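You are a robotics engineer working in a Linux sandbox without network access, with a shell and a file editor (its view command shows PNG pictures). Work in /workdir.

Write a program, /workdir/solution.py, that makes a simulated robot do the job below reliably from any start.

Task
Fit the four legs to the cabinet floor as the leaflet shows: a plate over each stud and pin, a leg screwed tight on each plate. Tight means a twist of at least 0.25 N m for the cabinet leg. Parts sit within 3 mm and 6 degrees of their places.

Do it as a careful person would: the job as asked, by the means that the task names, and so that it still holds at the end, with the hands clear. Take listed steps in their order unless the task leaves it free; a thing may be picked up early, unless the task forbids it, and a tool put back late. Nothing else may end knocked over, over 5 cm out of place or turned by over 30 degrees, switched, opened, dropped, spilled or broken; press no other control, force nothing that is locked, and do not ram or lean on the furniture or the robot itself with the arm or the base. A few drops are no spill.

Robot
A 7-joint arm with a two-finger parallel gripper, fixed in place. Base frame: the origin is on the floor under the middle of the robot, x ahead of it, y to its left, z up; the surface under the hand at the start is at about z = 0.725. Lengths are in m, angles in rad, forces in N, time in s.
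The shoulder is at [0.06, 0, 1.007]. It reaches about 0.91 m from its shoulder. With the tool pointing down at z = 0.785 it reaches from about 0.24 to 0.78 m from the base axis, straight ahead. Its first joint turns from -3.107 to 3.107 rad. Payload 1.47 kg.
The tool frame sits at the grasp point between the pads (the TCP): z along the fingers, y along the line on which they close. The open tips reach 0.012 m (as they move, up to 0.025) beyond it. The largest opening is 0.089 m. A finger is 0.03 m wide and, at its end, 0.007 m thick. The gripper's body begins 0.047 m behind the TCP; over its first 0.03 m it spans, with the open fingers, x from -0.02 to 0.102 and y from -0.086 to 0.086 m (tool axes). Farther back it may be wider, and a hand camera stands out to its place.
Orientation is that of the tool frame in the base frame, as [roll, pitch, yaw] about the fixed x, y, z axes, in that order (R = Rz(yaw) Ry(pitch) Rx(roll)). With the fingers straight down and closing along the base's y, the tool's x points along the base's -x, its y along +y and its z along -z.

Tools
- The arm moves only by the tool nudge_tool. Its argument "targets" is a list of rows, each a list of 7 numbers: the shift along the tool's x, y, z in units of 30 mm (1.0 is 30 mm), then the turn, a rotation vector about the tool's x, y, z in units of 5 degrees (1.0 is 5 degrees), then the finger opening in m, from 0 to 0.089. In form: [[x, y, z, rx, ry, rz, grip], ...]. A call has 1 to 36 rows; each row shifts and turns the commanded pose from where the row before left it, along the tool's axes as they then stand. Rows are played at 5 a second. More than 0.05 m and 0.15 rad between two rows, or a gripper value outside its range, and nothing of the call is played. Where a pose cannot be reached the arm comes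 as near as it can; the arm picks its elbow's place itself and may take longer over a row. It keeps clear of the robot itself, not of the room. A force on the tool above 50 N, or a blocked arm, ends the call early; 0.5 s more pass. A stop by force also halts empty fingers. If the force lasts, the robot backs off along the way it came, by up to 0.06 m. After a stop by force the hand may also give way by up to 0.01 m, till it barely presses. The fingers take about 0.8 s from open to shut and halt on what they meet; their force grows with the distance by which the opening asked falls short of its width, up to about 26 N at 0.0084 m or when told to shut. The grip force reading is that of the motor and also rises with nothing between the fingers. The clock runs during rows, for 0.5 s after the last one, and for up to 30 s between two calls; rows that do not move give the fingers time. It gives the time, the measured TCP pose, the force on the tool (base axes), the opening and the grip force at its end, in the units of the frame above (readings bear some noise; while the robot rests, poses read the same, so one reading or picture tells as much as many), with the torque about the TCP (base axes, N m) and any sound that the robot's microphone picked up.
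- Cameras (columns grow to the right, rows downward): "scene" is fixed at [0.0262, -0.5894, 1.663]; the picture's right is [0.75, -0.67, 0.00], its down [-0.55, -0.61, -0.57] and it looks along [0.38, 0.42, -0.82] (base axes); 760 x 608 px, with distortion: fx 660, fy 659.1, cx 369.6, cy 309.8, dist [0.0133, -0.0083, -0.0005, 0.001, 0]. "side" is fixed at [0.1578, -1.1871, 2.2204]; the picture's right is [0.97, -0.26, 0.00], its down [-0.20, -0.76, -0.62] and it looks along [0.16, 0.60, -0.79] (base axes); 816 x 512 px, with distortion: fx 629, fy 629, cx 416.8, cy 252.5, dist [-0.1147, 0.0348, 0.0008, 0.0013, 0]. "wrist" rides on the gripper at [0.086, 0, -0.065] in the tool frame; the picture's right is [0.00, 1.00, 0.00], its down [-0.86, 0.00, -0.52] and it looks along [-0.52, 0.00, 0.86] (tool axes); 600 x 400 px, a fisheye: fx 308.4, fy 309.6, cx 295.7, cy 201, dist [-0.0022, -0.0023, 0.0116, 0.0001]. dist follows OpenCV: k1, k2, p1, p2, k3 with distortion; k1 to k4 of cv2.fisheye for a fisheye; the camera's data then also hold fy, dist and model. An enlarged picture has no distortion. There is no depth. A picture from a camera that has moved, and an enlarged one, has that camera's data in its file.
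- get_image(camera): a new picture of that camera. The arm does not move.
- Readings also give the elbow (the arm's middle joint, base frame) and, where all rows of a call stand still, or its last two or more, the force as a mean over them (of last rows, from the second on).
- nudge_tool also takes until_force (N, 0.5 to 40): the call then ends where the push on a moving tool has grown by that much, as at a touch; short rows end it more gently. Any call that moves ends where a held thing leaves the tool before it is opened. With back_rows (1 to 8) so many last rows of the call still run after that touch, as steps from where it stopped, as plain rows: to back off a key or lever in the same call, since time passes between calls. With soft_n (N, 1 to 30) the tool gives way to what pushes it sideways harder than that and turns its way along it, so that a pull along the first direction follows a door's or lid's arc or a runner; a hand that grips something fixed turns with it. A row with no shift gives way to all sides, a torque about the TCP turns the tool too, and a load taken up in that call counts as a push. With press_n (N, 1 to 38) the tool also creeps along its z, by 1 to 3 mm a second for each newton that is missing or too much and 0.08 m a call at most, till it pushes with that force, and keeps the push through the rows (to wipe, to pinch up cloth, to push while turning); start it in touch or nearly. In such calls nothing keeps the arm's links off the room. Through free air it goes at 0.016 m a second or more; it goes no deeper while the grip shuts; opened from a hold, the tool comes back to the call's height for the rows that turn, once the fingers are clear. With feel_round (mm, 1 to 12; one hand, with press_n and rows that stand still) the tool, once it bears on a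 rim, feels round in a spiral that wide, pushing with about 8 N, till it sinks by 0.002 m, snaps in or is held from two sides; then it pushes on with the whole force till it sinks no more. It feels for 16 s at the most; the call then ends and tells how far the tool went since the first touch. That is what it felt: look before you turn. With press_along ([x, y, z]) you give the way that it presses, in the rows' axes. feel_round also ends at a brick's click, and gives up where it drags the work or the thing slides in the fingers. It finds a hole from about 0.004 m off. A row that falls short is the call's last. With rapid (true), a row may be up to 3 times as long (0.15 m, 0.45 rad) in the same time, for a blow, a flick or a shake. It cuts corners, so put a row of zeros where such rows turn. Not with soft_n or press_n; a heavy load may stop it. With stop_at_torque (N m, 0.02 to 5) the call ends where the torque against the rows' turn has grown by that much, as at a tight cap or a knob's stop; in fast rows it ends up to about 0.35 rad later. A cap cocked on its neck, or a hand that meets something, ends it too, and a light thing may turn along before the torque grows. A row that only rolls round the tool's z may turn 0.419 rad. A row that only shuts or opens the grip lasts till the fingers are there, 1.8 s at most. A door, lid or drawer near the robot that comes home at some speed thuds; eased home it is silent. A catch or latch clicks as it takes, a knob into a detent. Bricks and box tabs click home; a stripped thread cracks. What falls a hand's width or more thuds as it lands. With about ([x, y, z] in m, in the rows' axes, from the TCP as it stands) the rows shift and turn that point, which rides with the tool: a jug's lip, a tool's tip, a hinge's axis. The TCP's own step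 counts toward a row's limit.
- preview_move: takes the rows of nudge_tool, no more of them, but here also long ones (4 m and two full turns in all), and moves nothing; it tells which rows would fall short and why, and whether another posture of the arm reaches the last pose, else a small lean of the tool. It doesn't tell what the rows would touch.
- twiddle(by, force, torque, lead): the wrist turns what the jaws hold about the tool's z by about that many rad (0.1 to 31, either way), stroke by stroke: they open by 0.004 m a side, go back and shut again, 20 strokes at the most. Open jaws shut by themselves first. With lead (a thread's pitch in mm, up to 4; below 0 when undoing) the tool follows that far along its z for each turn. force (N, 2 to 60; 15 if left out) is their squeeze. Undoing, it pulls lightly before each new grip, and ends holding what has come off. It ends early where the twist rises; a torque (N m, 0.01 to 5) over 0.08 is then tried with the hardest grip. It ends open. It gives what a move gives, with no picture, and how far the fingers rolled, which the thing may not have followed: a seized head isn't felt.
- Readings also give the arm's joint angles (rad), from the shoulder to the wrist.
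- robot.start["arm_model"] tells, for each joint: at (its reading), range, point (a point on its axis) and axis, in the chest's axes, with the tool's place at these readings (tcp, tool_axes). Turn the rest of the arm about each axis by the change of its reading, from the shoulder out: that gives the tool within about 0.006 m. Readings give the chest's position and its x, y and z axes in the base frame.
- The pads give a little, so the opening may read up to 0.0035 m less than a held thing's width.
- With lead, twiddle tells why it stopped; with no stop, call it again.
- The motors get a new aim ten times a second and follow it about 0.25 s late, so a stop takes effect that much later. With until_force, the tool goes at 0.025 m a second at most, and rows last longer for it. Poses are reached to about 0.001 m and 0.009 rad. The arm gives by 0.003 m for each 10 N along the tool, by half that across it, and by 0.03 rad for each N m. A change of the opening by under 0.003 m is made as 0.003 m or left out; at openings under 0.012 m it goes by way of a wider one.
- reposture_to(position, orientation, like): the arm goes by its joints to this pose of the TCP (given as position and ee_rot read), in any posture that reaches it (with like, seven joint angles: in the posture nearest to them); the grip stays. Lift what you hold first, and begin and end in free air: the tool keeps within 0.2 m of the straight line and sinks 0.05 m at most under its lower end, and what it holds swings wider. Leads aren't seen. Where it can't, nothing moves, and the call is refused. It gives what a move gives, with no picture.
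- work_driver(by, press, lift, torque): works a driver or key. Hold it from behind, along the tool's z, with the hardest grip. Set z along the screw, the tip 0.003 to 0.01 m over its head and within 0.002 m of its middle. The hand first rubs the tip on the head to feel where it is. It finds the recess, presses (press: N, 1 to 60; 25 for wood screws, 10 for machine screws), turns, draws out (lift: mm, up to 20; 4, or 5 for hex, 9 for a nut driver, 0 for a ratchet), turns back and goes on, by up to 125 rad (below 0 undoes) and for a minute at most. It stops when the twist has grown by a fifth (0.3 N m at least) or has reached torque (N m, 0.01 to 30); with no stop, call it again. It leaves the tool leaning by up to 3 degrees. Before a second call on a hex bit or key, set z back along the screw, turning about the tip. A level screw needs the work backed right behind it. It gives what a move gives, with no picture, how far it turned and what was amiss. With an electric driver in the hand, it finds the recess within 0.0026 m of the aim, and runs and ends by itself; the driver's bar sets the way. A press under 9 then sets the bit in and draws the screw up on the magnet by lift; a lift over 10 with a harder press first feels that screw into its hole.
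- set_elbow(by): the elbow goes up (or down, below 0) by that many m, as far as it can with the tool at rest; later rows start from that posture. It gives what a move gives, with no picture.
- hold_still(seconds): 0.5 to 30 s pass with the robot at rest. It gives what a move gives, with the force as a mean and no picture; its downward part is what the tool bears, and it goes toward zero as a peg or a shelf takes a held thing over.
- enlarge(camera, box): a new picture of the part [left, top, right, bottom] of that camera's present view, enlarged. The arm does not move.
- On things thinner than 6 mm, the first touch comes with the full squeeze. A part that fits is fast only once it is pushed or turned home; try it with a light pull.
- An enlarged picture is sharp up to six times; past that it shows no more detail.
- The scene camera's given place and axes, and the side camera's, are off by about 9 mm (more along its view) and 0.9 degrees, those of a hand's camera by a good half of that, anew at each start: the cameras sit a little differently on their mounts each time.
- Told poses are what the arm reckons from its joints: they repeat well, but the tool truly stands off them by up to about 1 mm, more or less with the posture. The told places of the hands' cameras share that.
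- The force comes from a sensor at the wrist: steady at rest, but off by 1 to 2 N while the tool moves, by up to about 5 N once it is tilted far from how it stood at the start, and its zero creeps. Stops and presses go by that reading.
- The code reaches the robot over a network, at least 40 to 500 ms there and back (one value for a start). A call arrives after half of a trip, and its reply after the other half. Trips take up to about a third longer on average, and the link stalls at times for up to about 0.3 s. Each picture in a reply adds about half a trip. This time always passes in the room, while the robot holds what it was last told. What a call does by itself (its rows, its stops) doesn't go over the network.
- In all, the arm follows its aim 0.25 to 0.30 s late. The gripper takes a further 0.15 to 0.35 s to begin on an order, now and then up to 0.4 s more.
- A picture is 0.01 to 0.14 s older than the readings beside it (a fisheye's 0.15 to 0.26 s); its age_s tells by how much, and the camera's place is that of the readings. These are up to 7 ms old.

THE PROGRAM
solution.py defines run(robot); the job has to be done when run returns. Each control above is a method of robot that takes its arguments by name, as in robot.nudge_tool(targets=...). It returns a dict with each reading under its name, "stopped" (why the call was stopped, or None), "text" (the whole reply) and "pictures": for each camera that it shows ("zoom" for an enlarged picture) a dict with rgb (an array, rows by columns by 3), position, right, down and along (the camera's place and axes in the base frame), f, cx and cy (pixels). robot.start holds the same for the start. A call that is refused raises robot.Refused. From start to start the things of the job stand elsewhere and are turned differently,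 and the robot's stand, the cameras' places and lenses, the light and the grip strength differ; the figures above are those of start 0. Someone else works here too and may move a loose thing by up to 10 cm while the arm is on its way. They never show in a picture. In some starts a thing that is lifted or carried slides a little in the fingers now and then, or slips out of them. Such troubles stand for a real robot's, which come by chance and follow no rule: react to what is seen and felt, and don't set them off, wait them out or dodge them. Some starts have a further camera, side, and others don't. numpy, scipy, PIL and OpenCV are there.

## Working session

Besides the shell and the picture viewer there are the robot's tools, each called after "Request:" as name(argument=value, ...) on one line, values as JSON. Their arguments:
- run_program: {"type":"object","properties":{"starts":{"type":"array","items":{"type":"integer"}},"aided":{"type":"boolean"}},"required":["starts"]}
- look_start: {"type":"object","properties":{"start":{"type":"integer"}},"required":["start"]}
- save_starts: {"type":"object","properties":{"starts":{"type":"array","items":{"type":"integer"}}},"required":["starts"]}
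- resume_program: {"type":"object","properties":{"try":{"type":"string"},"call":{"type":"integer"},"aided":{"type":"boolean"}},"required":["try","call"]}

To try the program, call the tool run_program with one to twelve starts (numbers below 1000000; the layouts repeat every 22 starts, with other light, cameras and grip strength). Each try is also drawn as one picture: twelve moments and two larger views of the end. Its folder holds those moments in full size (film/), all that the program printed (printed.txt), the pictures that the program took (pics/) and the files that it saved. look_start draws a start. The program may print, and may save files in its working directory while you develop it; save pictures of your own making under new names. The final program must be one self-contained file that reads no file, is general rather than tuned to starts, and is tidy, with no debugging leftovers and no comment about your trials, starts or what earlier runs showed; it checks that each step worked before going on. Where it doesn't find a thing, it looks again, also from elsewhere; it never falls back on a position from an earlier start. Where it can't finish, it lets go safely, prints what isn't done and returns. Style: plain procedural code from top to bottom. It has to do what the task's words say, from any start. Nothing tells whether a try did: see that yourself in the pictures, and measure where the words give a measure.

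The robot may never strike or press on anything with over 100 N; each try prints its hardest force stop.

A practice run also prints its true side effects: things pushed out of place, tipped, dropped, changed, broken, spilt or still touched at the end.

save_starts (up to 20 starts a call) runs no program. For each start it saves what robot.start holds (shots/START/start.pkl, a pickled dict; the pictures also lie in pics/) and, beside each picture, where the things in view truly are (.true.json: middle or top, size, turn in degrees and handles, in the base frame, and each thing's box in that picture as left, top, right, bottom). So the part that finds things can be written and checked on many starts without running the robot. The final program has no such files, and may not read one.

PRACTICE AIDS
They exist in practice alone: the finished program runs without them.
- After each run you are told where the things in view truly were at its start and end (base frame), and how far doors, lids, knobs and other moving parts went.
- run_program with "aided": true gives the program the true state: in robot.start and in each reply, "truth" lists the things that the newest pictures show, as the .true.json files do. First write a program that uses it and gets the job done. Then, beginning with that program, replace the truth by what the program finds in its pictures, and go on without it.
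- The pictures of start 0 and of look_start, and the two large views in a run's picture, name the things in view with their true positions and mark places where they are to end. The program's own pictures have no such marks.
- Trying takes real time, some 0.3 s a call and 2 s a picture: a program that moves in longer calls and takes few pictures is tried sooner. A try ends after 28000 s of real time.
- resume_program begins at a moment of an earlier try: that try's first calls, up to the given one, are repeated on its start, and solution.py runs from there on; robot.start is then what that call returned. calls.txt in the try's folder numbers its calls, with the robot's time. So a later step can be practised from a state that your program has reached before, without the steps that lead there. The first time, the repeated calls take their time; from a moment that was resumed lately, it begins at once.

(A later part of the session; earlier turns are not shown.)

```bash
cd /workdir; cat dev/p5_*.py
```

```text
# ---------------------------------------------------------------- finding things

CELL = 0.0025
WHOLE_TABLE = np.array([[0.1, -0.8], [1.15, 0.8]])
LEVEL = np.array([0.01, 0.01, 0, 0, 0, 0.2])
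ANY_WAY = np.array([0.01, 0.01, 0.01, 0.2, 0.2, 0.2])


def ramp(values, start, end):
    return np.clip((values - start) / (end - start), 0, 1)


def likeness(view, kind):
    """How much each pixel looks like this kind of thing, judged against the table's wood."""
    if "likeness" not in view:
        grey = S["wood"] - view["tint"]
        wood = (view["free"] > 0) & (np.abs(grey - 0.04) < 0.16)
        light = view["shade"] - (np.median(view["shade"][wood]) if wood.any() else 5.0)
        view["likeness"] = {
            "plate": ramp(grey, 0.28, 0.38) * ramp(light, -0.85, -0.6) * ramp(light, 0.55, 0.35),
            "leg": ramp(grey, 0.17, 0.27) * ramp(light, -0.4, -0.65),
            "panel": ramp(grey, 0.03, 0.1) * ramp(grey, 0.28, 0.21) * ramp(light, -0.3, -0.1),
            "leaflet": ramp(grey, 0.21, 0.28) * ramp(light, 0.0, 0.2)}
    return view["likeness"][kind].astype(np.float32)


def map_points(area, height):
    return np.dstack(np.meshgrid(*(np.arange(*span, CELL) for span in area.T), [height], indexing="ij"))


def top_view(views, images, points):
    """The images thrown onto a map's points and blended, steep views counting most; and its coverage."""
    total, weight = 0, 1e-9
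    for view, image in zip(views, images):
        pixels = project(view, points)
        steep = np.maximum(unit_rows(view["eye"][0] - points)[..., 2], 0)
        share = sample(view["free"], pixels) * steep ** 6 * (steep > 0.35)
        total, weight = total + share * sample(image, pixels), weight + share
    return total / weight, weight > 1e-6


def stencil(solids, yaw, half):
    """The map cells round the origin that the solids cover when they are turned by yaw."""
    mask = np.zeros((2 * half + 1,) * 2, np.uint8)
    for solid in solids:
        cells = (solid @ turn(UP * yaw).T)[:, 1::-1] / CELL + half
        cv2.fillConvexPoly(mask, cv2.convexHull((cells * 16).astype(np.int32)), 1, shift=4)
    return mask


def matches(views, kind, points, solids, yaws, count, unknown=()):
    """The best places for the solids' footprint in the top view, as (score up to 1, pose)."""
    image, known = top_view(views, [likeness(view, kind) for view in views], points)
    image = ((image - 0.5) * known).astype(np.float32)
    half = int(max(np.linalg.norm(solid[:, :2], axis=1).max() for solid in solids) / CELL) + 8
    best, which, found = np.full(image.shape, -1.0), np.zeros(image.shape), []
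    for yaw in yaws:
        inside = stencil(solids, yaw, half)
        around = cv2.dilate(inside, np.ones((11, 11), np.uint8)) - cv2.dilate(inside, np.ones((3, 3), np.uint8))
        around *= 1 - stencil(unknown, yaw, half)
        kernel = (inside / inside.sum() - around / around.sum()).astype(np.float32)
        score = cv2.filter2D(image, -1, kernel, borderType=cv2.BORDER_CONSTANT)
        which[score > best] = yaw
        best = np.maximum(best, score)
    for _ in range(count):
        cell = np.unravel_index(best.argmax(), best.shape)
        found.append((best[cell], (points[cell].copy(), turn(UP * which[cell]))))
        best[np.linalg.norm(points - points[cell], axis=2) < 0.035] = -1
    return found


def learn_wood(views):
    """Note the table's tint in this light."""
    points = map_points(np.array([[0.3, -0.5], [0.8, 0.5]]), TABLE_HEIGHT)
    tint, known = top_view(views, [view["tint"] for view in views], points)
    S["wood"] = np.percentile(tint[known], 70)


def find_leaflet(views):
    """The middle of the leaflet's lower edge, x pointing behind it; None if it isn't seen."""
    strip, rest = grid([0, 0.025], LEAFLET[0] * np.array([-0.5, 0.5]), [0]), grid([0.02, 0.1], [-0.3, 0.3], [0])
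    score, pose = matches(views, "leaflet", map_points(WHOLE_TABLE, TABLE_HEIGHT), [strip],
                          np.arange(-1.2, 1.2, 0.03), 1, [rest])[0]
    return pose if score > 0.4 else None


def find_panel(views):
    """The middle of the panel's top, x along its length; None if it isn't seen."""
    score, pose = matches(views, "panel", map_points(WHOLE_TABLE, TABLE_HEIGHT + PANEL[2]), SHAPES["panel"][1],
                          np.arange(0, np.pi, 0.035), 1)[0]
    if score < 0.5:
        return None
    pose = fit(views, "panel", pose, LEVEL * (1, 1, 1, 1, 1, 0.2))[0]
    if "panel" in S and pose[1][:, 0] @ S["panel"][1][:, 0] < 0:
        pose = pose[0], pose[1] @ turn(UP * np.pi)
    return pose


def station(index):
    """Where a plate belongs: on its stud, the narrow end outward."""
    x, y = STUD_PLACES[index]
    return compose(S["panel"], (np.array([x, y, 0]), turn(UP * np.pi * (x < 0))))


def floor_at(point):
    """The height of the table or the panel under the point."""
    return TABLE_HEIGHT + PANEL[2] * (np.abs(to_local(S["panel"], point)[:2]) < PANEL[:2] / 2).all()


def resting(kind, point, yaw, attitude="lying"):
    """The pose of a part that rests with its middle over the point."""
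    tilt, height = {"lying": (1.535, 0.0238), "upright": (0, 0.05), "on its foot": (np.pi, 0.05)}[attitude]
    if kind == "plate":
        tilt, height = 0, PLATE_THICKNESS / 2
    axes = turn(UP * yaw) @ turn(Y * tilt)
    return np.r_[point[:2], floor_at(point) + height] - axes @ MIDDLE[kind], axes


def steepest(views, point, count):
    """The views that look most straight down on the point."""
    free = [view for view in views if sample(view["free"], project(view, point)[None, None])[0, 0]]
    return sorted(free, key=lambda view: unit(point - view["eye"][0])[2])[:count]


def judged(views, kind, pose, leeway=LEVEL, doubt=0.005):
    """A part fitted from this guess, with a score for its edges and its colour."""
    pose, found = fit(views, kind, pose, leeway, doubt)
    inside, around = [[]], [[]]
    for view in views:
        alike = np.maximum(likeness(view, kind), 0.7 * likeness(view, "leg") * (kind == "plate"))
        millimetre = view["f"] * 0.001 / np.linalg.norm(pose[0] - view["eye"][0])
        core, near, far = (cover(view, solids_of(kind, pose), int(np.ceil(width * millimetre))) & view["free"]
                           for width in (0, 2, 8))
        inside.append(alike[core > 0])
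        around.append(likeness(view, kind)[far > near])
    inside, around = (values.sum() / max(len(values), 1) for values in map(np.concatenate, (inside, around)))
    return dict(kind=kind, pose=pose, score=found * (inside - around))


def clear_of_fixtures(view):
    """The view without the leaflet and the parts that are fitted already."""
    board = compose(S["leaflet"], (np.zeros(3), turn(Y * LEAFLET_LEAN)))
    sheet = to_world(board, grid([-0.003, 0.01], LEAFLET[0] * np.array([-0.51, 0.51]), [0, LEAFLET[1]]))
    view = dict(view, free=view["free"] & (1 - cover(view, [sheet], 0)))
    for kind, index in S["fitted"]:
        view = behind(view, kind, seat(kind, index))
    return view


def seat(kind, index):
    """The pose of a plate or leg that is fitted to this station."""
    return shifted(station(index), UP * PLATE_THICKNESS * (kind == "leg"))


def find_parts(views, area=WHOLE_TABLE):
    """The loose plates and legs that the views show."""
    views = [clear_of_fixtures(view) for view in views]
    yaws, guesses = np.arange(0, 2 * np.pi, np.pi / 12), []
    for kind, height in ("plate", PLATE_THICKNESS), ("leg", 0.024):
        points, lying = map_points(area, TABLE_HEIGHT + height), solids_of(kind, resting(kind, np.zeros(3), 0.0))
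        for score, (point, axes) in matches(views, kind, points, lying, yaws, 8):
            seen_in = steepest(views, point, 2)
            if score < 0.4 or not seen_in:
                continue
            yaw, ray = bearing(axes[:, 0]), point - seen_in[0]["eye"][0]
            raised = [point + ray * (z - point[2]) / ray[2] for z in (floor_at(point) + height, floor_at(point) + 0.055)]
            poses = [resting(kind, raised[0], yaw + half_turn) for half_turn in (0, np.pi)]
            if kind == "leg":
                poses += [resting(kind, raised[1], 0.0, attitude) for attitude in ("upright", "on its foot")]
            guesses += [judged(seen_in, kind, pose, doubt=0.008) for pose in poses]
    parts = []
    for guess in sorted(guesses, key=lambda guess: -guess["score"]):
        apart = all(gap(middle(guess["kind"], guess["pose"]), middle(part["kind"], part["pose"])) > 0.035
                    for part in parts)
        if apart and guess["score"] > 0.3:
            parts.append(guess)
    return parts
```

```bash
cd /workdir; cat dev/p6_*.py
```

```text
# ---------------------------------------------------------------- keeping clear

def outside(*excesses):
    """Distance from a solid, given how far the points lie beyond each of its bounds."""
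    excesses = np.array(excesses)
    return np.sqrt(np.sum(np.maximum(excesses, 0) ** 2, 0)) + np.minimum(excesses.max(0), 0)


def distance_to(kind, pose, points):
    x, y, z = to_local(pose, points).T

    def rod(radius, low, high, place=0.0):
        return outside(np.hypot(x - place, y) - radius, low - z, z - high)

    if kind == "plate":
        along = np.clip(x / 0.042 - 0.15, 0, 1)
        return rod(0.027 - 0.011 * along, 0, PLATE_THICKNESS, 0.042 * along)
    if kind == "leg":
        return np.min([rod(0.0225, 0, 0.01), rod(0.0175, 0, 0.08), rod(0.025, 0.08, LEG_LENGTH)], 0)
    if kind == "station":
        return np.minimum(rod(0.006, 0, STUD_HEIGHT), rod(0.005, 0, 0.011, PIN_OFFSET))
    if kind == "panel":
        return outside(np.abs(x) - PANEL[0] / 2, np.abs(y) - PANEL[1] / 2, z)
    before = z * np.sin(LEAFLET_LEAN) - x * np.cos(LEAFLET_LEAN)
    return outside(before, np.abs(y) - LEAFLET[0] / 2, z - LEAFLET[1] * np.cos(LEAFLET_LEAN)) - 0.008


def clearance(points, without=None):
    """How far each point is from the table, the wall and the known things but one."""
    flat = points.reshape(-1, 3)
    room = flat[:, 2] - TABLE_HEIGHT
    if "leaflet" in S:
        room = np.min([room, S["leaflet"][0][0] + WALL_BEHIND_LEAFLET - flat[:, 0],
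                       distance_to("leaflet", S["leaflet"], flat), distance_to("panel", S["panel"], flat)], 0)
        things = [("station", station(index)) for index in range(4)]
        things += [(kind, seat(kind, index)) for kind, index in S["fitted"]]
        things += [(part["kind"], part["pose"]) for part in S["loose"] if part is not without]
        for kind, pose in things:
            near = np.abs(flat - middle(kind, pose)).max(1) < 0.14
            room[near] = np.minimum(room[near], distance_to(kind, pose, flat[near]))
    return room.reshape(points.shape[:-1])


def hand_balls(opening):
    """The hand as rows of x, y, z and the room needed round that point, in the tool frame."""
    balls = [(x, side * (opening / 2 + out), fingertip(opening) - back, 0.0015 + 0.08 * back)
             for back in (0, 0.008, 0.016, 0.026, 0.04, 0.055, 0.07) for side in (-1, 1)
             for x in np.linspace(-0.015, 0.015, 5)
             for out in (0, np.interp(back, *FINGER_THICKNESS))]
    balls += [(0, y, -0.068, 0.028) for y in (-0.045, -0.02, 0.02, 0.045)]
    balls += [(0, y, -0.105, 0.045) for y in (-0.02, 0.02)] + [(0, 0, z, 0.055) for z in (-0.15, -0.2, -0.25)]
    balls += [(0.086, 0, -0.068, 0.031), (0.055, 0, -0.09, 0.02), (-0.05, 0, -0.115, 0.037)]
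    return np.array(balls)


def part_points(kind):
    if kind == "plate":
        return PLATE_SOLID[::2]
    return np.vstack([ring(radius, z, 12) for z, radius in
                      ((0, 0.0225), (0, 0.01), (0.02, 0.018), (0.04, 0.018), (0.06, 0.018), (0.08, 0.025), (0.1, 0.025))])


def spare_room(poses, balls, without=None):
    """For each pose the least room left round the balls that ride on it."""
    points = np.array([to_world(pose, balls[:, :3]) for pose in poses])
    return (clearance(points, without) - balls[:, 3]).min(1)


def arm_room(joints):
    """For each posture the least room left round the forearm and the wrist."""
    places = forward(joints)[2]
    elbow, wrist, flange = places[:, 3:4], places[:, 5:6], places[:, 6:7]
    share = np.linspace(0, 1, 6)[:, None]
    points = np.concatenate([elbow + (wrist - elbow) * share, wrist + (flange - wrist) * share[1:3]], 1)
    return clearance(points).min(1) - 0.07


def route(goal, goal_joints):
    """The lowest clear way to the goal: up, across and down.  None if there is none."""
    start, joints = S["aim"], np.array(S["reply"]["joint angles"])
    balls = hand_balls(S["reply"]["opening"])
    if S["held"]:
        points = to_world(S["held"]["pose"], part_points(S["held"]["kind"]))
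        balls = np.vstack([balls, np.c_[points, np.full(len(points), 0.002)]])
    wanted = min(0.012, spare_room([goal], balls)[0] - 0.002)
    count = int(max(np.linalg.norm(goal[0] - start[0]) / 0.03, np.abs(goal_joints - joints).sum() / 0.25)) + 2
    shares = np.linspace(0, 1, count)[:, None]
    guesses = joints + (goal_joints - joints) * shares
    swung, turns = forward(guesses)[:2]
    turns[0], turns[-1] = start[1], goal[1]
    bulge = swung - swung[0] - (swung[-1] - swung[0]) * shares
    for lift, inward, bend in sorted(itertools.product(np.arange(-0.02, 0.26, 0.02), (0, 0.08, 0.16), (0, 1)),
                                     key=lambda way: way @ np.array([1, 0.5, 0.1])):
        ends = np.array([start[0], goal[0]])
        if lift >= 0:
            ends[:, 2] = ends[:, 2].max() + lift
        across = ends[0] + (ends[1] - ends[0]) * shares + bend * bulge
        across[:, :2] -= inward * np.sin(np.pi * shares) * unit_rows(across[:, :2] - S["shoulder"][:2])
        corners = [*zip(across, turns), goal]
        way = [line(before, after, 0.015) for before, after in zip(corners, corners[1:])]
        if spare_room(sum(way, []), balls).min() < wanted:
            continue
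        found, reached = solve_joints(across, turns, guesses)
        if reached[1:-1].all() and np.abs(np.diff(found, axis=0)).max() < 0.6 and arm_room(found[1:]).min() > 0:
            return smoothed([start] + corners, 0.03 if S["held"] else 0.045)
    return None


def smoothed(corners, step):
    """Rows through the corners, leaving out those that add nothing."""
    poses = [corners[0]]
    for corner in corners[1:]:
        if np.linalg.norm(corner[0] - poses[-1][0]) > 1e-5 or angle_between(corner[1], poses[-1][1]) > 1e-4:
            poses += line(poses[-1], corner, step)
    return poses[1:]


def travel(goal, joints=None):
    """Move through free air to the goal, arriving in a posture like the given one."""
    if joints is None:
        joints = postures([goal])[0][0]
    joints, reached = solve_joints(goal[0][None], goal[1][None], joints[None])
    way = route(goal, joints[0]) if reached[0] else None
    if way is None:
        raise Mishap("there is no clear way")
    if not play(way):
        raise Mishap("the arm didn't get there")
    if abs(S["reply"]["joint angles"][2] - joints[0, 2]) > 0.4:
        call("set_elbow", by=0.2)


# ---------------------------------------------------------------- choosing grasps and places

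PAD_DEPTH = 0.011
HOVER = 0.09


def plate_grasps(pose):
    """Ways to take a plate, as (its pose, the tool's pose on it, width, cost, fit to mount with)."""
    swivels = [base + off for base in (0, 180) for off in (0, -10, 10, -20, 20, -30, 30)] + [90, 270]
    for swivel, tilt, flip in itertools.product(swivels, (0, 20, 32, 42, 52), (0, 180)):
        lengthwise = swivel in (90, 270)
        width, centre = (0.085, 0.0155) if lengthwise else (0.054, 0.0)
        if tilt == 0 and flip:
            continue
        lean = np.radians(tilt)
        axes = turn(UP * np.radians(swivel + 180)) @ turn(-Y * lean) @ DOWN @ turn(UP * np.radians(flip))
        side = -np.sign(axes[2, 0]) if tilt else 0.0
        place = centre * X - axes @ (side * 0.015 * min(1, tilt / 45), 0, fingertip(width))
        place[2] = 0.0025 + fingertip(width) * np.cos(lean) + 0.015 * np.sin(lean)
        cost = 0.02 * abs((swivel + 45) % 90 - 45) + 0.015 * tilt + 0.3 * bool(flip) + 1.5 * lengthwise
        yield pose, (place, axes), width, cost, tilt == 0 and abs(swivel) <= 10


def leg_grasps(pose):
    """Ways to take a leg: by its foot, from above or aslant, and by its body."""
    axis = pose[1][:, 2]
    under = unit(np.cross(np.cross(axis, -UP), axis)) if abs(axis[2]) < 0.95 else pose[1][:, 0]
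    upright = np.c_[under, np.cross(axis, under), axis]
    holds = [(0.0835, 90, 0.05, 0)] + [(0.089, slant, 0.05, abs(slant - 45) / 30) for slant in (30, 37, 45, 55)]
    holds += [(0.04, slant, 0.035, 0.8 + abs(slant) / 60) for slant in (-45, -25, 0, 25, 45)]
    for (along, slant, width, cost), roll, flip, shallow in itertools.product(
            holds, np.arange(0, 360, 7.5), (0, 180), (0, 0.009)):
        if slant == 90 and (flip or shallow) or roll % 15 and (slant or abs(axis[2]) > 0.5):
            continue
        rolled = pose[0], upright @ turn(UP * np.radians(roll))
        axes = turn(Y * np.radians(slant + 90)) @ turn(UP * np.radians(flip))
        world = rolled[1] @ axes
        if world[2, 2] < -0.45 and abs(world[2, 1]) < 0.68:
            place = along * UP - (PAD_DEPTH + shallow) * axes[:, 2]
            yield (rolled, (place, axes), width,
                   cost + 2 * abs(world[2, 1]) + 0.6 * bool(flip) + 100 * shallow, slant == 90)


def usable_grasps(part, without):
    """The grasps of a part that are clear and within reach, best first."""
    options = list((plate_grasps if part["kind"] == "plate" else leg_grasps)(part["pose"]))
    grasps = []
    for width in {option[2] for option in options}:
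        left = [option for option in options if option[2] == width]
        room = spare_room([compose(*option[:2]) for option in left], hand_balls(width), without)
        left = [option for option, spare in zip(left, room) if spare > 0]
        for play_room, extra in (0.024, 0.0), (0.014, 0.3), (0.008, 0.8):
            opening = min(width + play_room, WIDE_OPEN)
            if not left:
                break
            tools = [compose(*option[:2]) for option in left]
            room = np.min([spare_room([shifted(tool, UP * up) for tool in tools], hand_balls(opening), without)
                           for up in (0, 0.02, 0.05, HOVER)], 0)
            grasps += [dict(pose=pose, hold=hold, tool=tool, width=width, opening=opening, mounts=mounts,
                            cost=cost + extra + 100 * max(0, 0.005 - spare) * (part["kind"] == "leg"))
                       for (pose, hold, _, cost, mounts), tool, spare in zip(left, tools, room) if spare > 0]
            left = [option for option, spare in zip(left, room) if spare <= 0]
    return within_reach(grasps, HOVER)


def within_reach(options, rise):
    """The options whose tool pose the arm can take and rise from, with their postures, best first."""
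    if not options:
        return []
    joints, strain = postures([option["tool"] for option in options])
    positions, axes = (np.array(column) for column in zip(*(option["tool"] for option in options)))
    good = np.isfinite(strain) & solve_joints(positions + UP * rise, axes, joints)[1] & (arm_room(joints) > 0)
    effort = 0.06 * np.abs(joints - S["reply"]["joint angles"]).sum(1)
    effort += 0.5 * min(4, max(0, S["failures"] - 1)) * np.random.default_rng(S["failures"]).random(len(options))
    options = [dict(option, joints=joints[i], cost=option["cost"] + strain[i] + effort[i])
               for i, option in enumerate(options) if good[i]]
    return sorted(options, key=lambda option: option["cost"])


def free_spots(part, without):
    """Places on the table or the panel with room for the part, the nearest first."""
    here = middle(part["kind"], part["pose"])
    spots = np.vstack([here, here + grid(*[np.arange(-0.45, 0.46, 0.03)] * 2, [0])])
    reach = np.linalg.norm(spots[:, :2] - S["shoulder"][:2], axis=1)
    on_table = np.array([cv2.pointPolygonTest(S["table top"], spot[:2].tolist(), True) > -0.005 for spot in spots])
    edge = (np.abs(to_local(S["panel"], spots)[:, :2]) - PANEL[:2] / 2).max(1)
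    spots = spots[on_table & (reach > 0.3) & (reach < 0.66) & (np.abs(edge) > 0.05)]
    spots[:, 2] = [floor_at(spot) + 0.045 for spot in spots]
    spots = spots[clearance(spots, without) > 0.0445]
    return spots[np.argsort([gap(spot, here) for spot in spots])]


def places_for(part, grasp, attitude, without):
    """Ways to set the part down out of this grasp, best first."""
    kind, here = part["kind"], middle(part["kind"], part["pose"])
    spots = free_spots(part, without)
    spots = np.vstack([spots[:6], spots[6:66:4], spots[66::12]])
    options = [dict(pose=pose, tool=compose(pose, grasp["hold"]), cost=5 * gap(spot, here))
               for spot in spots for yaw in np.arange(0, 2 * np.pi, np.pi / 6)
               for pose in [resting(kind, spot, yaw, attitude)]]
    options = [option for option in options if option["tool"][1][2, 2] < -0.45]
    if not options:
        return []
    body = np.c_[part_points(kind), np.full(len(part_points(kind)), 0.012)]
    tools = [option["tool"] for option in options]
    room = np.min([spare_room([shifted(option["pose"], UP * 0.014) for option in options], body, without),
                   spare_room([shifted(tool, UP * 0.003) for tool in tools], hand_balls(grasp["width"] + 0.02), without)
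                   - 0.003], 0)
    return within_reach([option for option, spare in zip(options, room) if spare > 0], 0.06)


def stations_for(part, grasp):
    """The open stations at which this grasp can mount the part, best first."""
    kind = part["kind"]
    spins = [0.0] if kind == "plate" else np.arange(0, 2 * np.pi, np.pi / 4)
    options = [dict(kind=kind, station=index, pose=pose, tool=compose(pose, grasp["hold"]),
                    cost=5 * gap(pose[0], part["pose"][0]))
               for index in open_stations(kind) for spin in spins
               for pose in [compose(seat(kind, index), (np.zeros(3), turn(UP * spin)))]]
    return [option for option in within_reach(options, 0.035)[:6] if side_view(option, part)]


def side_view(place, without=None):
    """A tool pose beside a station from which the camera sees the stud past the held part."""
    position, axes = place["tool"]
    for offset in (0.058, 0, 0), (0.04, 0.055, 0), (0.04, -0.055, 0), (0.01, 0.07, 0), (0.01, -0.07, 0):
        tool = position + UP * (0.045 if place["kind"] == "plate" else 0.035) - axes @ offset, axes
        if (solve_joints(tool[0][None], axes[None], place["joints"][None])[1][0]
                and spare_room([tool], hand_balls(0.06), without)[0] > 0.005):
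            return tool
    return None


def open_stations(kind):
    return [index for index in range(4) if (kind, index) not in S["fitted"]]


def plan_for(part, aims, without):
    """A grasp of the part and where to take it: to a station, or else where it can be got there from."""
    grasps = usable_grasps(part, without)
    for rank, aim in enumerate(aims):
        if aim == "station":
            suited = [grasp for grasp in grasps if grasp["mounts"]]
        else:
            suited = [grasp for grasp in grasps if (resting(part["kind"], X, 0, aim)[1] @ grasp["hold"][1])[2, 2] < -0.45]
        for grasp in suited[:3]:
            places = stations_for(part, grasp) if aim == "station" else places_for(part, grasp, aim, without)
            for place in places[:3] + places[3:40:6]:
                if aim == "station" or plan_for(dict(part, pose=place["pose"]), aims[:rank], without):
                    return grasp, dict(place, aim=aim)
    return None


def plan_to_make_room(stuck):
    """A neighbour of a part that can't be taken, a grasp of it and a place farther off."""
    def distance(part):
        return gap(middle(part["kind"], part["pose"]), middle(stuck["kind"], stuck["pose"]))

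    for part in sorted(S["loose"], key=distance)[1:3]:
        for grasp in usable_grasps(part, part)[:3] if distance(part) < 0.22 else []:
            for place in places_for(part, grasp, "lying", part):
                if distance(dict(part, pose=place["pose"])) > 0.25:
                    return part, grasp, dict(place, aim="lying")
    return None
```

```bash
cd /workdir; cat dev/p7_*.py
```

```text
# ---------------------------------------------------------------- looking round

SURVEYS = [[(0.52, 0.47, swing) for swing in (0.8, 0.27, -0.27, -0.8)],
           [(0.38, 0.4, swing) for swing in (-0.9, -0.3, 0.3, 0.9)],
           [(0.68, 0.42, swing) for swing in (0.75, 0.45, -0.45, -0.75)]]


def survey_views(stops):
    views = []
    for reach, distance, swing in stops:
        spot = np.r_[S["shoulder"][:2], TABLE_HEIGHT] + reach * heading(swing)
        try:
            travel(looking_at(spot, distance, swing, 0.545))
        except Mishap:
            continue
        views.append(snapshot())
    return views


def missing(kind):
    return len(open_stations(kind)) - sum(part["kind"] == kind for part in S["loose"])


def survey(views=None):
    """Find the panel, the leaflet and the loose parts, looking from more places till all are seen."""
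    seen = []
    for stops in SURVEYS:
        seen += views or survey_views(stops)
        views = None
        if seen and find_fixtures(seen):
            parts = find_parts(seen)
            S["loose"] = [part for kind in KINDS for part in
                          [part for part in parts if part["kind"] == kind][:len(open_stations(kind))]]
            note_table_top()
            if not any(map(missing, KINDS)) and all(part["score"] > 0.45 for part in S["loose"]):
                return


def find_fixtures(views):
    if "wood" not in S:
        learn_wood(views)
    panel, leaflet = find_panel(views), find_leaflet(views)
    if panel is None or leaflet is None:
        return False
    S.update(panel=panel, leaflet=leaflet)
    return True


def note_table_top():
    """Keep the stretch between the things as they were first found: it is surely table."""
    if "table top" not in S:
        points = [middle(part["kind"], part["pose"]) for part in S["loose"] if part["score"] > 0.45]
        points += list(to_world(S["panel"], SHAPES["panel"][1][0]))
        S["table top"] = cv2.convexHull(np.float32(points)[:, :2].copy())


def see_station(view, guess, reach):
    """The bare stud and pin near the guess; None if they aren't there."""
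    pose, found = fit([view], "station", slide_to_edges(view, "station", guess, reach),
                      LEVEL * (1, 1, 1, 1, 1, 0.25) + 0.5 * reach * np.r_[UP, 0, 0, 0] * (not S["mount"].any()), 0.001)
    return pose if found > 0.45 else None


def calibrate(index):
    """Look at one stud and pin from several sides to learn how the camera sits on the hand."""
    guess = station(index)
    outward = bearing(guess[0] - S["shoulder"])
    views, poses = [], []
    for distance, yaw, lean, aside in ((0.25, 0, 0.4, 0), (0.19, 0, 0, 0.07), (0.19, 0, 0, -0.07),
                                       (0.19, -1.9, 0, 0), (0.19, -0.6, 0.35, 0), (0.19, 1.9, 0, 0)):
        spot = middle("station", guess)
        tool = looking_at(spot, distance, outward + yaw, lean)
        travel(shifted(tool, aside * tool[1][:, 1]))
        view = close_up(spot, 0.11)
        pose = see_station(view, guess, 0.025)
        if pose is not None:
            views.append(view)
            poses.append(pose)
    if len(views) < 5:
        return False
    for _ in range(2):
        pose, misfit = solve_mount(views, poses)
        views = [mounted(view) for view in views]
        poses = [fit([view], "station", pose, LEVEL + 0.005 * np.r_[UP, 0, 0, 0], 0.001)[0] for view in views]
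    if misfit > 0.001:
        S["mount"] = np.zeros(6)
    return misfit <= 0.001


def get_to_know_the_table():
    """Find everything and calibrate the camera.  False if that fails."""
    for stops in SURVEYS + SURVEYS:
        views = survey_views(stops)
        if not views or not find_fixtures(views):
            continue
        S["loose"] = find_parts(views)
        for index in sorted(range(4), key=lambda index: abs(gap(station(index)[0], S["shoulder"]) - 0.45))[:2]:
            try:
                if calibrate(index):
                    survey([mounted(view) for view in views])
                    return True
            except Mishap:
                get_clear()
    return False


# ---------------------------------------------------------------- taking and setting down

def lower(pose, force, step=0.002):
    """Go slowly to the pose, stopping at a touch.  Gives the height that is left."""
    move(pose, step, until_force=force)
    return measured()[0][2] - pose[0][2]


def rise(height):
    return move(shifted(S["aim"], UP * height))


def let_go(opening):
    S["held"] = None
    set_grip(opening)


def look_at_part(part):
    """The part as it lies now, seen from where the hand hovers; None if it has been moved."""
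    view = clear_of_fixtures(snapshot())
    seen = judged([view], part["kind"], part["pose"], doubt=0.006)
    near = gap(middle(part["kind"], seen["pose"]), middle(part["kind"], part["pose"])) < 0.012
    return seen if near and seen["score"] > 0.45 else None


def take(part, grasp):
    """Hover over the part, look once more, grip it and lift it."""
    S["grip"] = grasp["opening"]
    travel(shifted(grasp["tool"], UP * HOVER), grasp["joints"])
    seen = look_at_part(part)
    if seen is None:
        raise Mishap(f"a {part['kind']} isn't where it was")
    pose = compose(compose(seen["pose"], inverse(part["pose"])), grasp["pose"])
    if abs(pose[1][2, 2]) > 0.95 and part["kind"] == "leg":
        pose = seen["pose"][0], grasp["pose"][1]
    tool = compose(pose, grasp["hold"])
    move(shifted(tool, UP * 0.06))
    lower(shifted(tool, UP * 0.012), 7, 0.005)
    if abs(lower(steered(tool), 7, 0.003)) > 0.003:
        raise Mishap("the fingers met something")
    if not -0.004 < set_grip(0) - grasp["width"] < 0.007:
        let_go(grasp["opening"])
        raise Mishap(f"the fingers missed the {part['kind']}")
    S["loose"] = [other for other in S["loose"] if other is not part]
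    S["held"] = dict(kind=part["kind"], pose=compose(inverse(measured()), pose), width=grasp["width"])
    rise(0.06)


def steered(tool):
    """What to command for the tool to arrive at this pose, judging by how it lags now."""
    position, axes = measured()
    lag = (S["aim"][0] - position) * (1, 1, 0)
    return tool[0] + np.clip(lag, -0.002, 0.002), S["aim"][1] @ axes.T @ tool[1]


def look_in_hand():
    """Measure how the held part sits between the fingers.  Gives the tool's exact pose."""
    kind, last = S["held"]["kind"], S["held"]["pose"]
    view = close_up(to_world(measured(), middle(kind, last)), 0.13)
    local = dict(view, eye=compose(inverse(view["tool"]), view["eye"]))
    leeway = np.array([0.01, 0.001, 0.01, 0.05, 0.3, 0.1])
    pose, found = fit([local], kind, last, leeway, 0.002)
    if found < 0.6:
        slides = grid((-0.008, 0, 0.008), [0], (-0.006, 0, 0.006), [0], (-0.3, -0.15, 0, 0.15, 0.3), [0])
        pose, found = max((fit([local], kind, nudged(last, PAD_DEPTH * UP, slide), leeway, 0.004) for slide in slides),
                          key=lambda result: result[1])
    if found > 0.45:
        S["held"]["pose"] = pose
    return view["tool"] if found > 0.45 else None


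def tool_for(pose):
    """The tool pose that brings the held part to this pose; a leg may be rolled as it comes."""
    held = S["held"]["pose"]
    if S["held"]["kind"] == "leg":
        now = S["aim"][1] @ held[1]
        pose = pose[0], Rotation.align_vectors(pose[1][:, 2], now[:, 2])[0].as_matrix() @ now
    return compose(pose, inverse(held))


def set_down(place, opening):
    """Carry the held part to a free place and leave it there."""
    kind = S["held"]["kind"]
    travel(shifted(place["tool"], UP * 0.06), place["joints"])
    look_in_hand()
    tool = tool_for(place["pose"])
    move(shifted(tool, UP * 0.06))
    lower(shifted(tool, UP * 0.006), 6, 0.005)
    if not 0.001 < lower(shifted(tool, -UP * 0.005), 3, 0.001) < 0.01:
        raise Mishap(f"the {kind} didn't meet the table where it should")
    let_go(opening)
    S["loose"].append(dict(kind=kind, pose=place["pose"], score=1.0))
    rise(HOVER)


# ---------------------------------------------------------------- mounting

def see_seat(kind, index):
    """Where exactly the held part belongs at this station; None if the station isn't there."""
    guess = station(index)
    view = close_up(middle("station", guess), 0.12)
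    view = behind(view, kind, compose(view["tool"], S["held"]["pose"]))
    if kind == "plate":
        pose = see_station(view, guess, 0.014)
    else:
        plate = judged([view], "plate", slide_to_edges(view, "plate", guess, 0.014), doubt=0.002)
        pose, found = fit([view], "stud", plate["pose"], LEVEL * (0.1, 0.1, 0, 0, 0, 0), 0.0008)
        pose = pose if plate["score"] > 0.4 and found > 0.4 else None
    if pose is None:
        return None
    S["panel"] = shifted(S["panel"], pose[0] - guess[0])
    return shifted(pose, UP * PLATE_THICKNESS * (kind == "leg"))


def centre_over(pose, height):
    """Bring the held part to this height over the pose, till the readings show it centred."""
    tool = tool_for(pose)
    command = tool
    for drop in 0.003, 0.002, 0.001, 0.0005, 0.0:
        move(shifted(command, UP * (height + drop)), 0.01)
        now = compose(measured(), S["held"]["pose"])
        wanted = compose(tool, S["held"]["pose"])
        error = np.r_[(wanted[0] - now[0]) * (1, 1, 0), Rotation.from_matrix(wanted[1] @ now[1].T).as_rotvec()]
        if np.linalg.norm(error[:3]) < 0.0003 and np.linalg.norm(error[3:]) < 0.012:
            break
        command = nudged(command, pose[0], 0.8 * error)
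    return command


def slip_on(place):
    """Put the held part over the stud and lower it as far as it goes.  True if it went on."""
    kind, index = S["held"]["kind"], place["station"]
    stud = STUD_HEIGHT - PLATE_THICKNESS * (kind == "leg")
    rest = THREAD_LENGTH * (kind == "leg")
    beside = side_view(place)
    if beside is None:
        return False
    travel(beside, place["joints"])
    for miss in (0, 0), (0, 0), (1, 0), (-1, 0), (0, 1), (0, -1):
        pose = see_seat(kind, index)
        if pose is None:
            raise Mishap("the stud isn't where it was")
        pose = shifted(pose, 0.001 * np.r_[miss, 0])
        move(shifted(tool_for(pose), UP * (stud + 0.018)))
        if look_in_hand() is None or not sits_well():
            return False
        move(shifted(tool_for(pose), UP * (stud + 0.012)))
        command = centre_over(pose, stud + 0.003)
        left = lower(shifted(command, UP * (rest - 0.004)), 7, 0.001) - 0.004
        if abs(left) < 0.0025:
            return True
        move(shifted(command, UP * (stud + 0.018)), 0.005)
        if look_in_hand() is None:
            return False
        move(beside)
    return False


def sits_well():
    """Whether the held part can be mounted as it sits; a leg has to lie on the wrist's axis."""
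    place, axes = S["held"]["pose"]
    if S["held"]["kind"] == "plate":
        return axes[2, 2] < -0.95 and 0.016 < place[2] < 0.034
    foot = place + LEG_LENGTH * axes[:, 2]
    return max(np.hypot(*place[:2]), np.hypot(*foot[:2])) < 0.002 and foot[2] < 0.008


def is_seated(kind, index):
    """Look whether the part sits right down in its place."""
    guess = seat(kind, index)
    view = close_up(middle(kind, guess), 0.16)
    if kind == "leg":
        seen = judged([view], kind, guess, ANY_WAY * (1, 1, 1, 0, 0, 0), 0.003)
        return seen["score"] > 0.35 and gap(seen["pose"][0], guess[0]) < 0.01 and seen["pose"][0][2] < guess[0][2] + 0.0025
    seen = judged([view], kind, guess, ANY_WAY, 0.002)
    stud, found = fit([view], "stud", seen["pose"], LEVEL * (0.1, 0.1, 0, 0, 0, 0), 0.001)
    return (seen["score"] > 0.4 and found > 0.4 and gap(stud[0], seen["pose"][0]) < 0.0015
            and abs(seen["pose"][0][2] - guess[0][2]) < 0.0025 and angle_between(seen["pose"][1], guess[1]) < 0.07)


def screw_tight():
    """Turn the leg in the fingers down its thread.  True if the twist rose to the torque twice running."""
    S["held"], stops = None, 0
    for _ in range(6):
        reply = call("twiddle", by=31, force=25, torque=TORQUE, lead=THREAD_PITCH_MM)
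        S["aim"], S["grip"] = measured(), reply["opening"]
        stops = stops + 1 if "rose to the torque" in (reply["stopped"] or "") else 0
        if stops == 2:
            return True
    return False


def mount(place, opening):
    """Fit the held part to its station and check that it sits."""
    kind, index = S["held"]["kind"], place["station"]
    if not slip_on(place):
        raise Mishap(f"the {kind} didn't go over the stud")
    tight = kind == "plate" or screw_tight()
    let_go(max(opening, S["grip"]))
    rise(0.05)
    move(shifted(S["aim"], -0.035 * S["aim"][1][:, 0] * (kind == "leg")))
    if not (tight and is_seated(kind, index)):
        raise Mishap(f"the {kind} doesn't sit right")
    S["fitted"].append((kind, index))
    S["failures"] = 0
    print(f"{kind} {4 - len(open_stations(kind))} of 4 is fitted")


# ---------------------------------------------------------------- the job

def next_move(kind):
    """The part to handle now, with its grasp and its destination."""
    def urgency(part):
        standing = kind == "leg" and part["pose"][1][2, 2] > 0.9
        return not standing, min(gap(middle(kind, part["pose"]), station(index)[0]) for index in range(4))

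    aims = ("station", "lying") if kind == "plate" else ("station", "upright", "lying")
    parts = sorted((part for part in S["loose"] if part["kind"] == kind), key=urgency)
    for part in parts:
        plan = plan_for(part, aims, part)
        if plan:
            return part, *plan
    for plan in filter(None, map(plan_to_make_room, parts)):
        return plan
    raise Mishap(f"no {kind} can be seen and taken")


def put_back():
    """Leave the held part on a free place."""
    held = S["held"]
    part = dict(kind=held["kind"], pose=compose(measured(), held["pose"]))
    standing = held["kind"] == "leg" and part["pose"][1][2, 2] > 0.7
    pose = held["pose"]
    if held["kind"] == "leg" and not standing:
        under = unit(np.cross(np.cross(pose[1][:, 2], UP), pose[1][:, 2]))
        pose = pose[0], np.c_[under, np.cross(pose[1][:, 2], under), pose[1][:, 2]]
    grasp = dict(hold=inverse(pose), width=held["width"])
    for place in places_for(part, grasp, "upright" if standing else "lying", None)[:60:15]:
        try:
            return set_down(place, held["width"] + 0.02)
        except Mishap:
            if not S["held"]:
                return
            rise(0.06)
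    lower(shifted(S["aim"], -UP * 0.2), 4, 0.003)
    let_go(held["width"] + 0.02)


def get_clear():
    """Free the hand and lift it off the work."""
    for _ in range(3):
        try:
            if S["held"]:
                rise(0.03)
                put_back()
            rise(np.clip(TABLE_HEIGHT + 0.2 - S["aim"][0][2], 0.0, 0.15))
            set_grip(WIDE_OPEN)
            return
        except Mishap:
            continue


def work():
    """Fit all plates, then all legs; after a mishap get clear, look round and go on."""
    for _ in range(80):
        kind = next((kind for kind in KINDS if open_stations(kind)), None)
        if kind is None or S["failures"] > 8:
            return
        try:
            part, grasp, place = next_move(kind)
            take(part, grasp)
            if place["aim"] == "station":
                mount(place, grasp["width"] + 0.02)
            else:
                set_down(place, grasp["width"] + 0.02)
        except Mishap as mishap:
            print(f"{mishap}; looking again")
            S["failures"] += 1
            get_clear()
            survey()


def run(robot):
    S.clear()
    S.update(robot=robot, reply=robot.start, grip=WIDE_OPEN, mount=np.zeros(6), held=None, loose=[], fitted=[],
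             failures=0)
    S["aim"] = measured()
    read_arm(robot.start)
    if get_to_know_the_table():
        work()
    get_clear()
    for kind in KINDS:
        if open_stations(kind):
            print(f"Not done: {len(open_stations(kind))} of the 4 {kind}s aren't fitted.")
```

```bash
cd /workdir; cat dev/harness.py dev/ds.py dev/pick.py dev/t_plan.py
```

```text
"""Development harness: runs the parts with logging to notes.txt."""
import sys,glob,time,pickle,traceback,os
os.environ['OMP_NUM_THREADS']='1'; os.environ['OPENBLAS_NUM_THREADS']='1'
sys.path.insert(0,'/workdir/dev')
import numpy as np, cv2
from rec import Rec
def source(): return ''.join(open(f).read() for f in sorted(glob.glob('/workdir/dev/p[0-9]_*.py')))
def main(robot,entry=None,src=None):
    cv2.setNumThreads(1)
    src=src or source(); open('program.py','w').write(src); g={}; exec(compile(src,'program.py','exec'),g)
    log=open('notes.txt','w',buffering=1); S=g['S']; t0=time.time()
    robot=Rec(robot,log); np.set_printoptions(precision=1,suppress=True,linewidth=200)
    def note(*a): print(f'[{robot.n} {time.time()-t0:.0f}s]',*a,file=log)
    def P(p): return None if p is None else f"{p[0]*1000} rv{g['Rotation'].from_matrix(p[1]).as_rotvec(degrees=True)}"
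    def wrap(name,after=None,before=None):
        f=g[name]
        def w(*a,**k):
            if before: before(*a,**k)
            t=time.process_time(); r=f(*a,**k)
            if after: note(name,after(r,*a,**k),f'cpu{time.process_time()-t:.1f}')
            return r
        g[name]=w
    def state():
        pickle.dump((robot.n,{k:v for k,v in S.items() if k not in('robot','reply')}),states); states.flush()
    states=open('states.pkl','wb'); last={}
    f0=g['fit']
    def fit(views,kind,*a,**k):
        r=f0(views,kind,*a,**k); last[kind]=r[1]; return r
    g['fit']=fit
    part=lambda p:p and f"{p['kind']} {g['middle'](p['kind'],p['pose'])*1000} ax{p['pose'][1][:,0 if p['kind']=='plate' else 2]*100} s{p.get('score',0):.2f}"
    wrap('calibrate',lambda r,i:f"{r} {S['mount']*1000}")
    wrap('solve_mount',lambda r,*a:f"misfit {r[1]*1000:.2f} {P(r[0])}")
    wrap('survey',lambda r,*a:'panel '+str(P(S.get('panel')))+' leaflet '+str(P(S.get('leaflet')))+''.join('\n      '+part(p) for p in S['loose']))
    wrap('next_move',lambda r,k:f"{part(r[0])} -> {r[2]['aim']} {r[2].get('station','')} {r[2]['pose'][0]*1000} costs {r[1]['cost']:.1f} {r[2]['cost']:.1f} w{r[1]['width']} o{r[1]['opening']:.3f} z{r[1]['tool'][1][:,2]*100}",lambda k:state())
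    wrap('look_at_part',lambda r,p:f"{part(r)} found {last.get(p['kind'],0):.2f}")
    wrap('look_in_hand',lambda r:f"{r is not None} {S['held']['pose'][0]*1000} x{S['held']['pose'][1][:,0]*100} z{S['held']['pose'][1][:,2]*100} found {last[S['held']['kind']]:.2f}"+(f" reading {(g['measured']()[0]-r[0])*1000}" if r else ''))
    wrap('see_seat',lambda r,k,i:f"{P(r)} { {k:round(v,2) for k,v in last.items() if k in('station','stud','plate')} }")
    wrap('centre_over',lambda r,p,h:f"part off {(g['compose'](g['measured'](),S['held']['pose'])[0]-p[0])*1000} lag {(S['aim'][0]-g['measured']()[0])*1000}")
    wrap('lower',lambda r,p,*a,**k:f"left {r*1000:.1f} xy {(g['measured']()[0]-p[0])[:2]*1000} F{S['reply']['wrist_force']}")
    wrap('is_seated',lambda r,k,i:f"{r} {last[k]:.2f}")
    for n in g.get('TRACE',['take','set_down','mount','put_back','get_clear','screw_tight']): wrap(n,None,lambda *a,n=n,**k:(note('>',n),setattr(robot,'tag',n)))
    g['print']=lambda *a:(note('PRINT',*a),print(f'[{robot.n}]',*a))
    try: entry(g,robot) if entry else g['run'](robot)
    except Exception: note(traceback.format_exc()); print(traceback.format_exc()[-700:])
    note('END')

def restore(g,robot,run,n):
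    """Put S as it was at the last decision before call n of an earlier try."""
    states=[]
    with open(f'/workdir/runs/{run}/states.pkl','rb') as f:
        while True:
            try: states.append(pickle.load(f))
            except (EOFError,pickle.UnpicklingError): break
    S=g['S']; S.update([x for x in states if x[0]<=n][-1][1]); S.update(robot=robot,reply=robot.start); S['aim']=g['measured']()
    from rec import load
    first=load(f'/workdir/runs/{run}')[0][2]
    robot.start=dict(robot.start,pictures=first['pictures'],arm_model=first['arm_model']); robot.n=n
    return S
import sys,os; sys.path.insert(0,'/workdir/dev'); sys.path.insert(0,'/workdir')
from rec import load; from mont import mont
import glob, numpy as np, cv2, time
np.set_printoptions(precision=4,suppress=True,linewidth=200)
for _f in sorted(glob.glob('/workdir/dev/p[0-9]_*.py')): exec(compile(open(_f).read(),_f,'exec'),globals())
STARTS=[0,1,2,3,5,8,11,12,13,15,16,17]
def views(d):
    L=load(d); S.update(reply=L[0][2],mount=np.zeros(6),mount_error=0.005,table=0.725); read_arm(L[0][2]); out=[]
    for i,(n,kw,r,t) in enumerate(L):
        if 'position' in r: S['reply']=r
        if i and r['pictures'] and kw.get('camera')=='wrist':
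            v=view_of(list(r['pictures'].values())[0]); v['tag']=t; v['truth']=r.get('truth'); v['n']=i; out.append(v)
    return L,out
def true_pose(t):
    c=np.array(t['centre']); a=np.radians(t['yaw']); R=turn(UP*a)
    if 'plate' in t['name']: return 'plate',(c-R@MIDDLE['plate'],R)
    if 'panel' in t['name']: return 'panel',(np.r_[c[:2],0.743],R)
    if t['name']=='cabinet leg':
        R=R@turn(-Y*np.radians(t['tilt'])); return 'leg',(c-R@MIDDLE['leg'],R)
    return None,None
def draw(v,items,crop=None,gamma=0.7):
    im=(255*(v['rgb']/255)**gamma).astype(np.uint8)[...,::-1].copy(); k=2 if im.shape[0]<=600 else 1
    im=cv2.resize(im,None,fx=k,fy=k,interpolation=cv2.INTER_CUBIC); allp=[]
    for kind,pose in items:
        P,N,_=outline(v,kind,pose)
        if not len(P): continue
        px=(project(v,P)+0.5)*k-0.5; allp.append(px)
        for p in px: cv2.circle(im,(int(p[0]*16),int(p[1]*16)),20,(0,0,255),-1,cv2.LINE_AA,4)
    if crop and allp:
        px=np.vstack(allp); a=np.maximum(px.min(0)-crop,0).astype(int); b=(px.max(0)+crop).astype(int); im=im[a[1]:b[1],a[0]:b[0]]
    return im
def calib(V):
    W=[v for v in V if v['tag']=='stud']; poses=[]
    for v in W:
        k,P=true_pose([t for t in v['truth'] if 'panel' in t['name']][0])
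        u=P[1][:,0]*np.sign(P[1][1,0]); w=np.cross(UP,u); w*=np.sign(w[0])
        st=(P[0]-0.19*u-0.072*w,turn(UP*bearing(-u)))
        poses.append(fit([v],'station',slide_to_edges(v,'station',st,0.02),np.array([.005,.005,.01,0,0,0.05]),0.001)[0])
    p,e=solve_mount(W,poses); W=[mounted(v) for v in W]
    F=[fit([v],'station',p,np.array([.005,.005,.005,0,0,0.05]),0.001) for v in W]
    p,e=solve_mount(W,[f[0] for f in F]); S['mount_error']=0
    V[:]=[mounted(v) for v in V]
    return p,e,st,F
def report(parts,truth):
    out=[]; T=[true_pose(t) for t in truth]
    for p in parts:
        k,P=min([t for t in T if t[0]==p['kind']],key=lambda t:gap(middle(*t),middle(p['kind'],p['pose'])))
        d=(middle(k,p['pose'])-middle(k,P))*1000; ax=0 if k=='plate' else 2
        a=np.degrees(np.arccos(np.clip(P[1][:,ax]@p['pose'][1][:,ax],-1,1)))
        out.append(f"{k[0]} {p['score']:.2f}/{p.get('m',0):.2f} d{np.hypot(*d[:2]):.0f} a{a:.0f}")
    return ' | '.join(out)

import pickle
class Run:
    """Replay of a harness run: state and views at any call."""
    def __init__(s,d):
        if '/' not in d: d='/workdir/runs/'+d
        s.L=load(d); s.states=[]
        with open(d+'/states.pkl','rb') as f:
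            while True:
                try: s.states.append(pickle.load(f))
                except (EOFError,pickle.UnpicklingError): break
        s.notes=open(d+'/notes.txt').read()
    def at(s,n):
        import copy
        st=[x for x in s.states if x[0]<n] or s.states[:1]
        S.clear(); S.update(copy.deepcopy(st[-1][1]))
        S['reply']=[r for _,_,r,_ in s.L[:n+1] if 'position' in r][-1]; S['aim']=measured()
    def view(s,n):
        S['reply']=[r for _,_,r,_ in s.L[:n+1] if 'position' in r][-1]
        return view_of(list(s.L[n][2]['pictures'].values())[0])
    def pics(s,lo,hi): return [i for i in range(lo,hi+1) if s.L[i][2]['pictures'] and s.L[i][0]=='get_image']
def part_str(p): return p and f"{p['kind']} {np.round(middle(p['kind'],p['pose'])*1000)} ax{np.round(p['pose'][1][:,0 if p['kind']=='plate' else 2]*100)} s{p.get('score',0):.2f}"
import sys; sys.path.insert(0,'/workdir/dev'); sys.path.insert(0,'/workdir')
from rec import load; from mont import mont; import cv2
# usage: pick.py RUN cols w start:n start:n ...
run=sys.argv[1]; cols=int(sys.argv[2]); w=int(sys.argv[3]); ims=[]; cache={}
for a in sys.argv[4:]:
    s,n=a.split(':'); 
    if s not in cache: cache={s:load(f'/workdir/runs/{run}_start{s}')}
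    for k in n.split(','):
        r=cache[s][int(k)][2]
        im=list(r['pictures'].values())[0]['rgb'][...,::-1].copy(); cv2.putText(im,f'{s}:{k}',(5,30),0,1.0,(0,255,255),2); ims.append(im)
mont('/workdir/view/a.png',ims,cols,w,int(w*0.75))
from ds import *
import json,pickle
def layout(s):
    T={}
    for f in glob.glob(f'/workdir/shots/{s}/pics/*.true.json'):
        for t in json.load(open(f))['things']: T[(t['name'],tuple(t['centre']))]=t
    return list(T.values())
def setup(s,rng=None):
    st=pickle.load(open(f'/workdir/shots/{s}/start.pkl','rb')); S.clear(); read_arm(st); T=layout(s)
    S.update(reply=dict(st),failures=0,held=None,loose=[],fitted=[]); S['aim']=measured()
    for t in T:
        k,p=true_pose(t)
        if k=='panel': S['panel']=p
        elif t['name']=='leaflet':
            R=turn(UP*np.radians((t['yaw']+180)%180-90)); S['leaflet']=(np.r_[t['centre'][:2],0.725]-0.093*R[:,0],R)
    for t in T:
        k,p=true_pose(t)
        if k in KINDS: S['loose'].append(dict(kind=k,pose=resting(k,middle(k,p),bearing(p[1][:,0 if k=='plate' else 2])),score=1))
    LF={2:(.7675,-.0225,-5.2),5:(.76,-.145,5.2),12:(.81,.0075,-1.7),17:(.78,.165,13.8)}
    if s in LF: S['leaflet']=(np.r_[LF[s][:2],0.725],turn(UP*np.radians(LF[s][2])))
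    if 'leaflet' not in S: S['leaflet']=(np.r_[S['panel'][0][:2],0.725]+0.3*X,np.eye(3))
    note_table_top()
    if rng is not None:
        for part in S['loose']:
            for _ in range(30):
                c=middle(part['kind'],part['pose'])+heading(rng.uniform(0,7))*rng.uniform(0,0.1); p=resting(part['kind'],c,rng.uniform(0,7))
                if floor_at(c)<0.73 and clearance(to_world(p,part_points(part['kind']))+0.011*UP,part).min()>0.008 and gap(c,S['shoulder'])<0.85 and c[0]>0.3: part['pose']=p; break
def jump(pose,q=None,check=True):
    if q is None: q=postures([pose])[0][0]
    q,ok=solve_joints(pose[0][None],pose[1][None],q[None]); h=0
    if check:
        w=route(pose,q[0]) if ok[0] else None
        if w is None: raise Mishap(f'no route {ok} from {S["aim"][0]} q {np.round(S["reply"]["joint angles"],2)} to {pose[0]} q {q[0].round(2)}')
        h=max(p[0][2] for p in w)
    S['aim']=pose; S['reply']['joint angles']=q[0]; return h
def dry(s,rng=None):
    setup(s,rng); out=[]; t0=time.time()
    jump(looking_at(np.array([0.06,0,0.725])+0.52*heading(-0.8),0.47,-0.8,0.545),check=False)
    try:
        for _ in range(30):
            kind=next((k for k in KINDS if open_stations(k)),None)
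            if not kind: break
            part,g,pl=next_move(kind); kind=part['kind']; S['reply']['opening']=g['opening']
            out.append(f"{kind[0]}>{pl['aim'][0]}({g['cost']:.1f},{pl['cost']:.1f}")
            jump(shifted(g['tool'],UP*HOVER),g['joints']); jump(shifted(g['tool'],UP*0.06),g['joints'],False)
            S['loose']=[p for p in S['loose'] if p is not part]; S['held']=dict(kind=kind,pose=inverse(g['hold'])); S['reply']['opening']=g['width']
            if pl['aim']=='station':
                h=jump(side_view(pl),pl['joints']); S['fitted'].append((kind,pl['station'])); jump(shifted(pl['tool'],UP*0.035),pl['joints'],False)
            else:
                h=jump(shifted(pl['tool'],UP*0.06),pl['joints']); S['loose'].append(dict(kind=kind,pose=pl['pose'],score=1)); jump(shifted(pl['tool'],UP*HOVER),pl['joints'],False)
            S['held']=None; out[-1]+=f",{h*100:.0f})"
    except Mishap as e: out.append(f'FAIL {e} {[(p["kind"],middle(p["kind"],p["pose"]).round(2).tolist()) for p in S["loose"]]}')
    return out,time.time()-t0
if __name__=='__main__':
    for s in map(int,sys.argv[2:]):
        out,t=dry(s%20,np.random.default_rng(s) if s>=20 else None)
        if sys.argv[1]=='v': print(s,' '.join(out),f'{t:.0f}s',flush=True)
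        else: print(s,' '.join(o if 'FAIL' in o else o[:3] for o in out),f'{t:.0f}s',flush=True)
```

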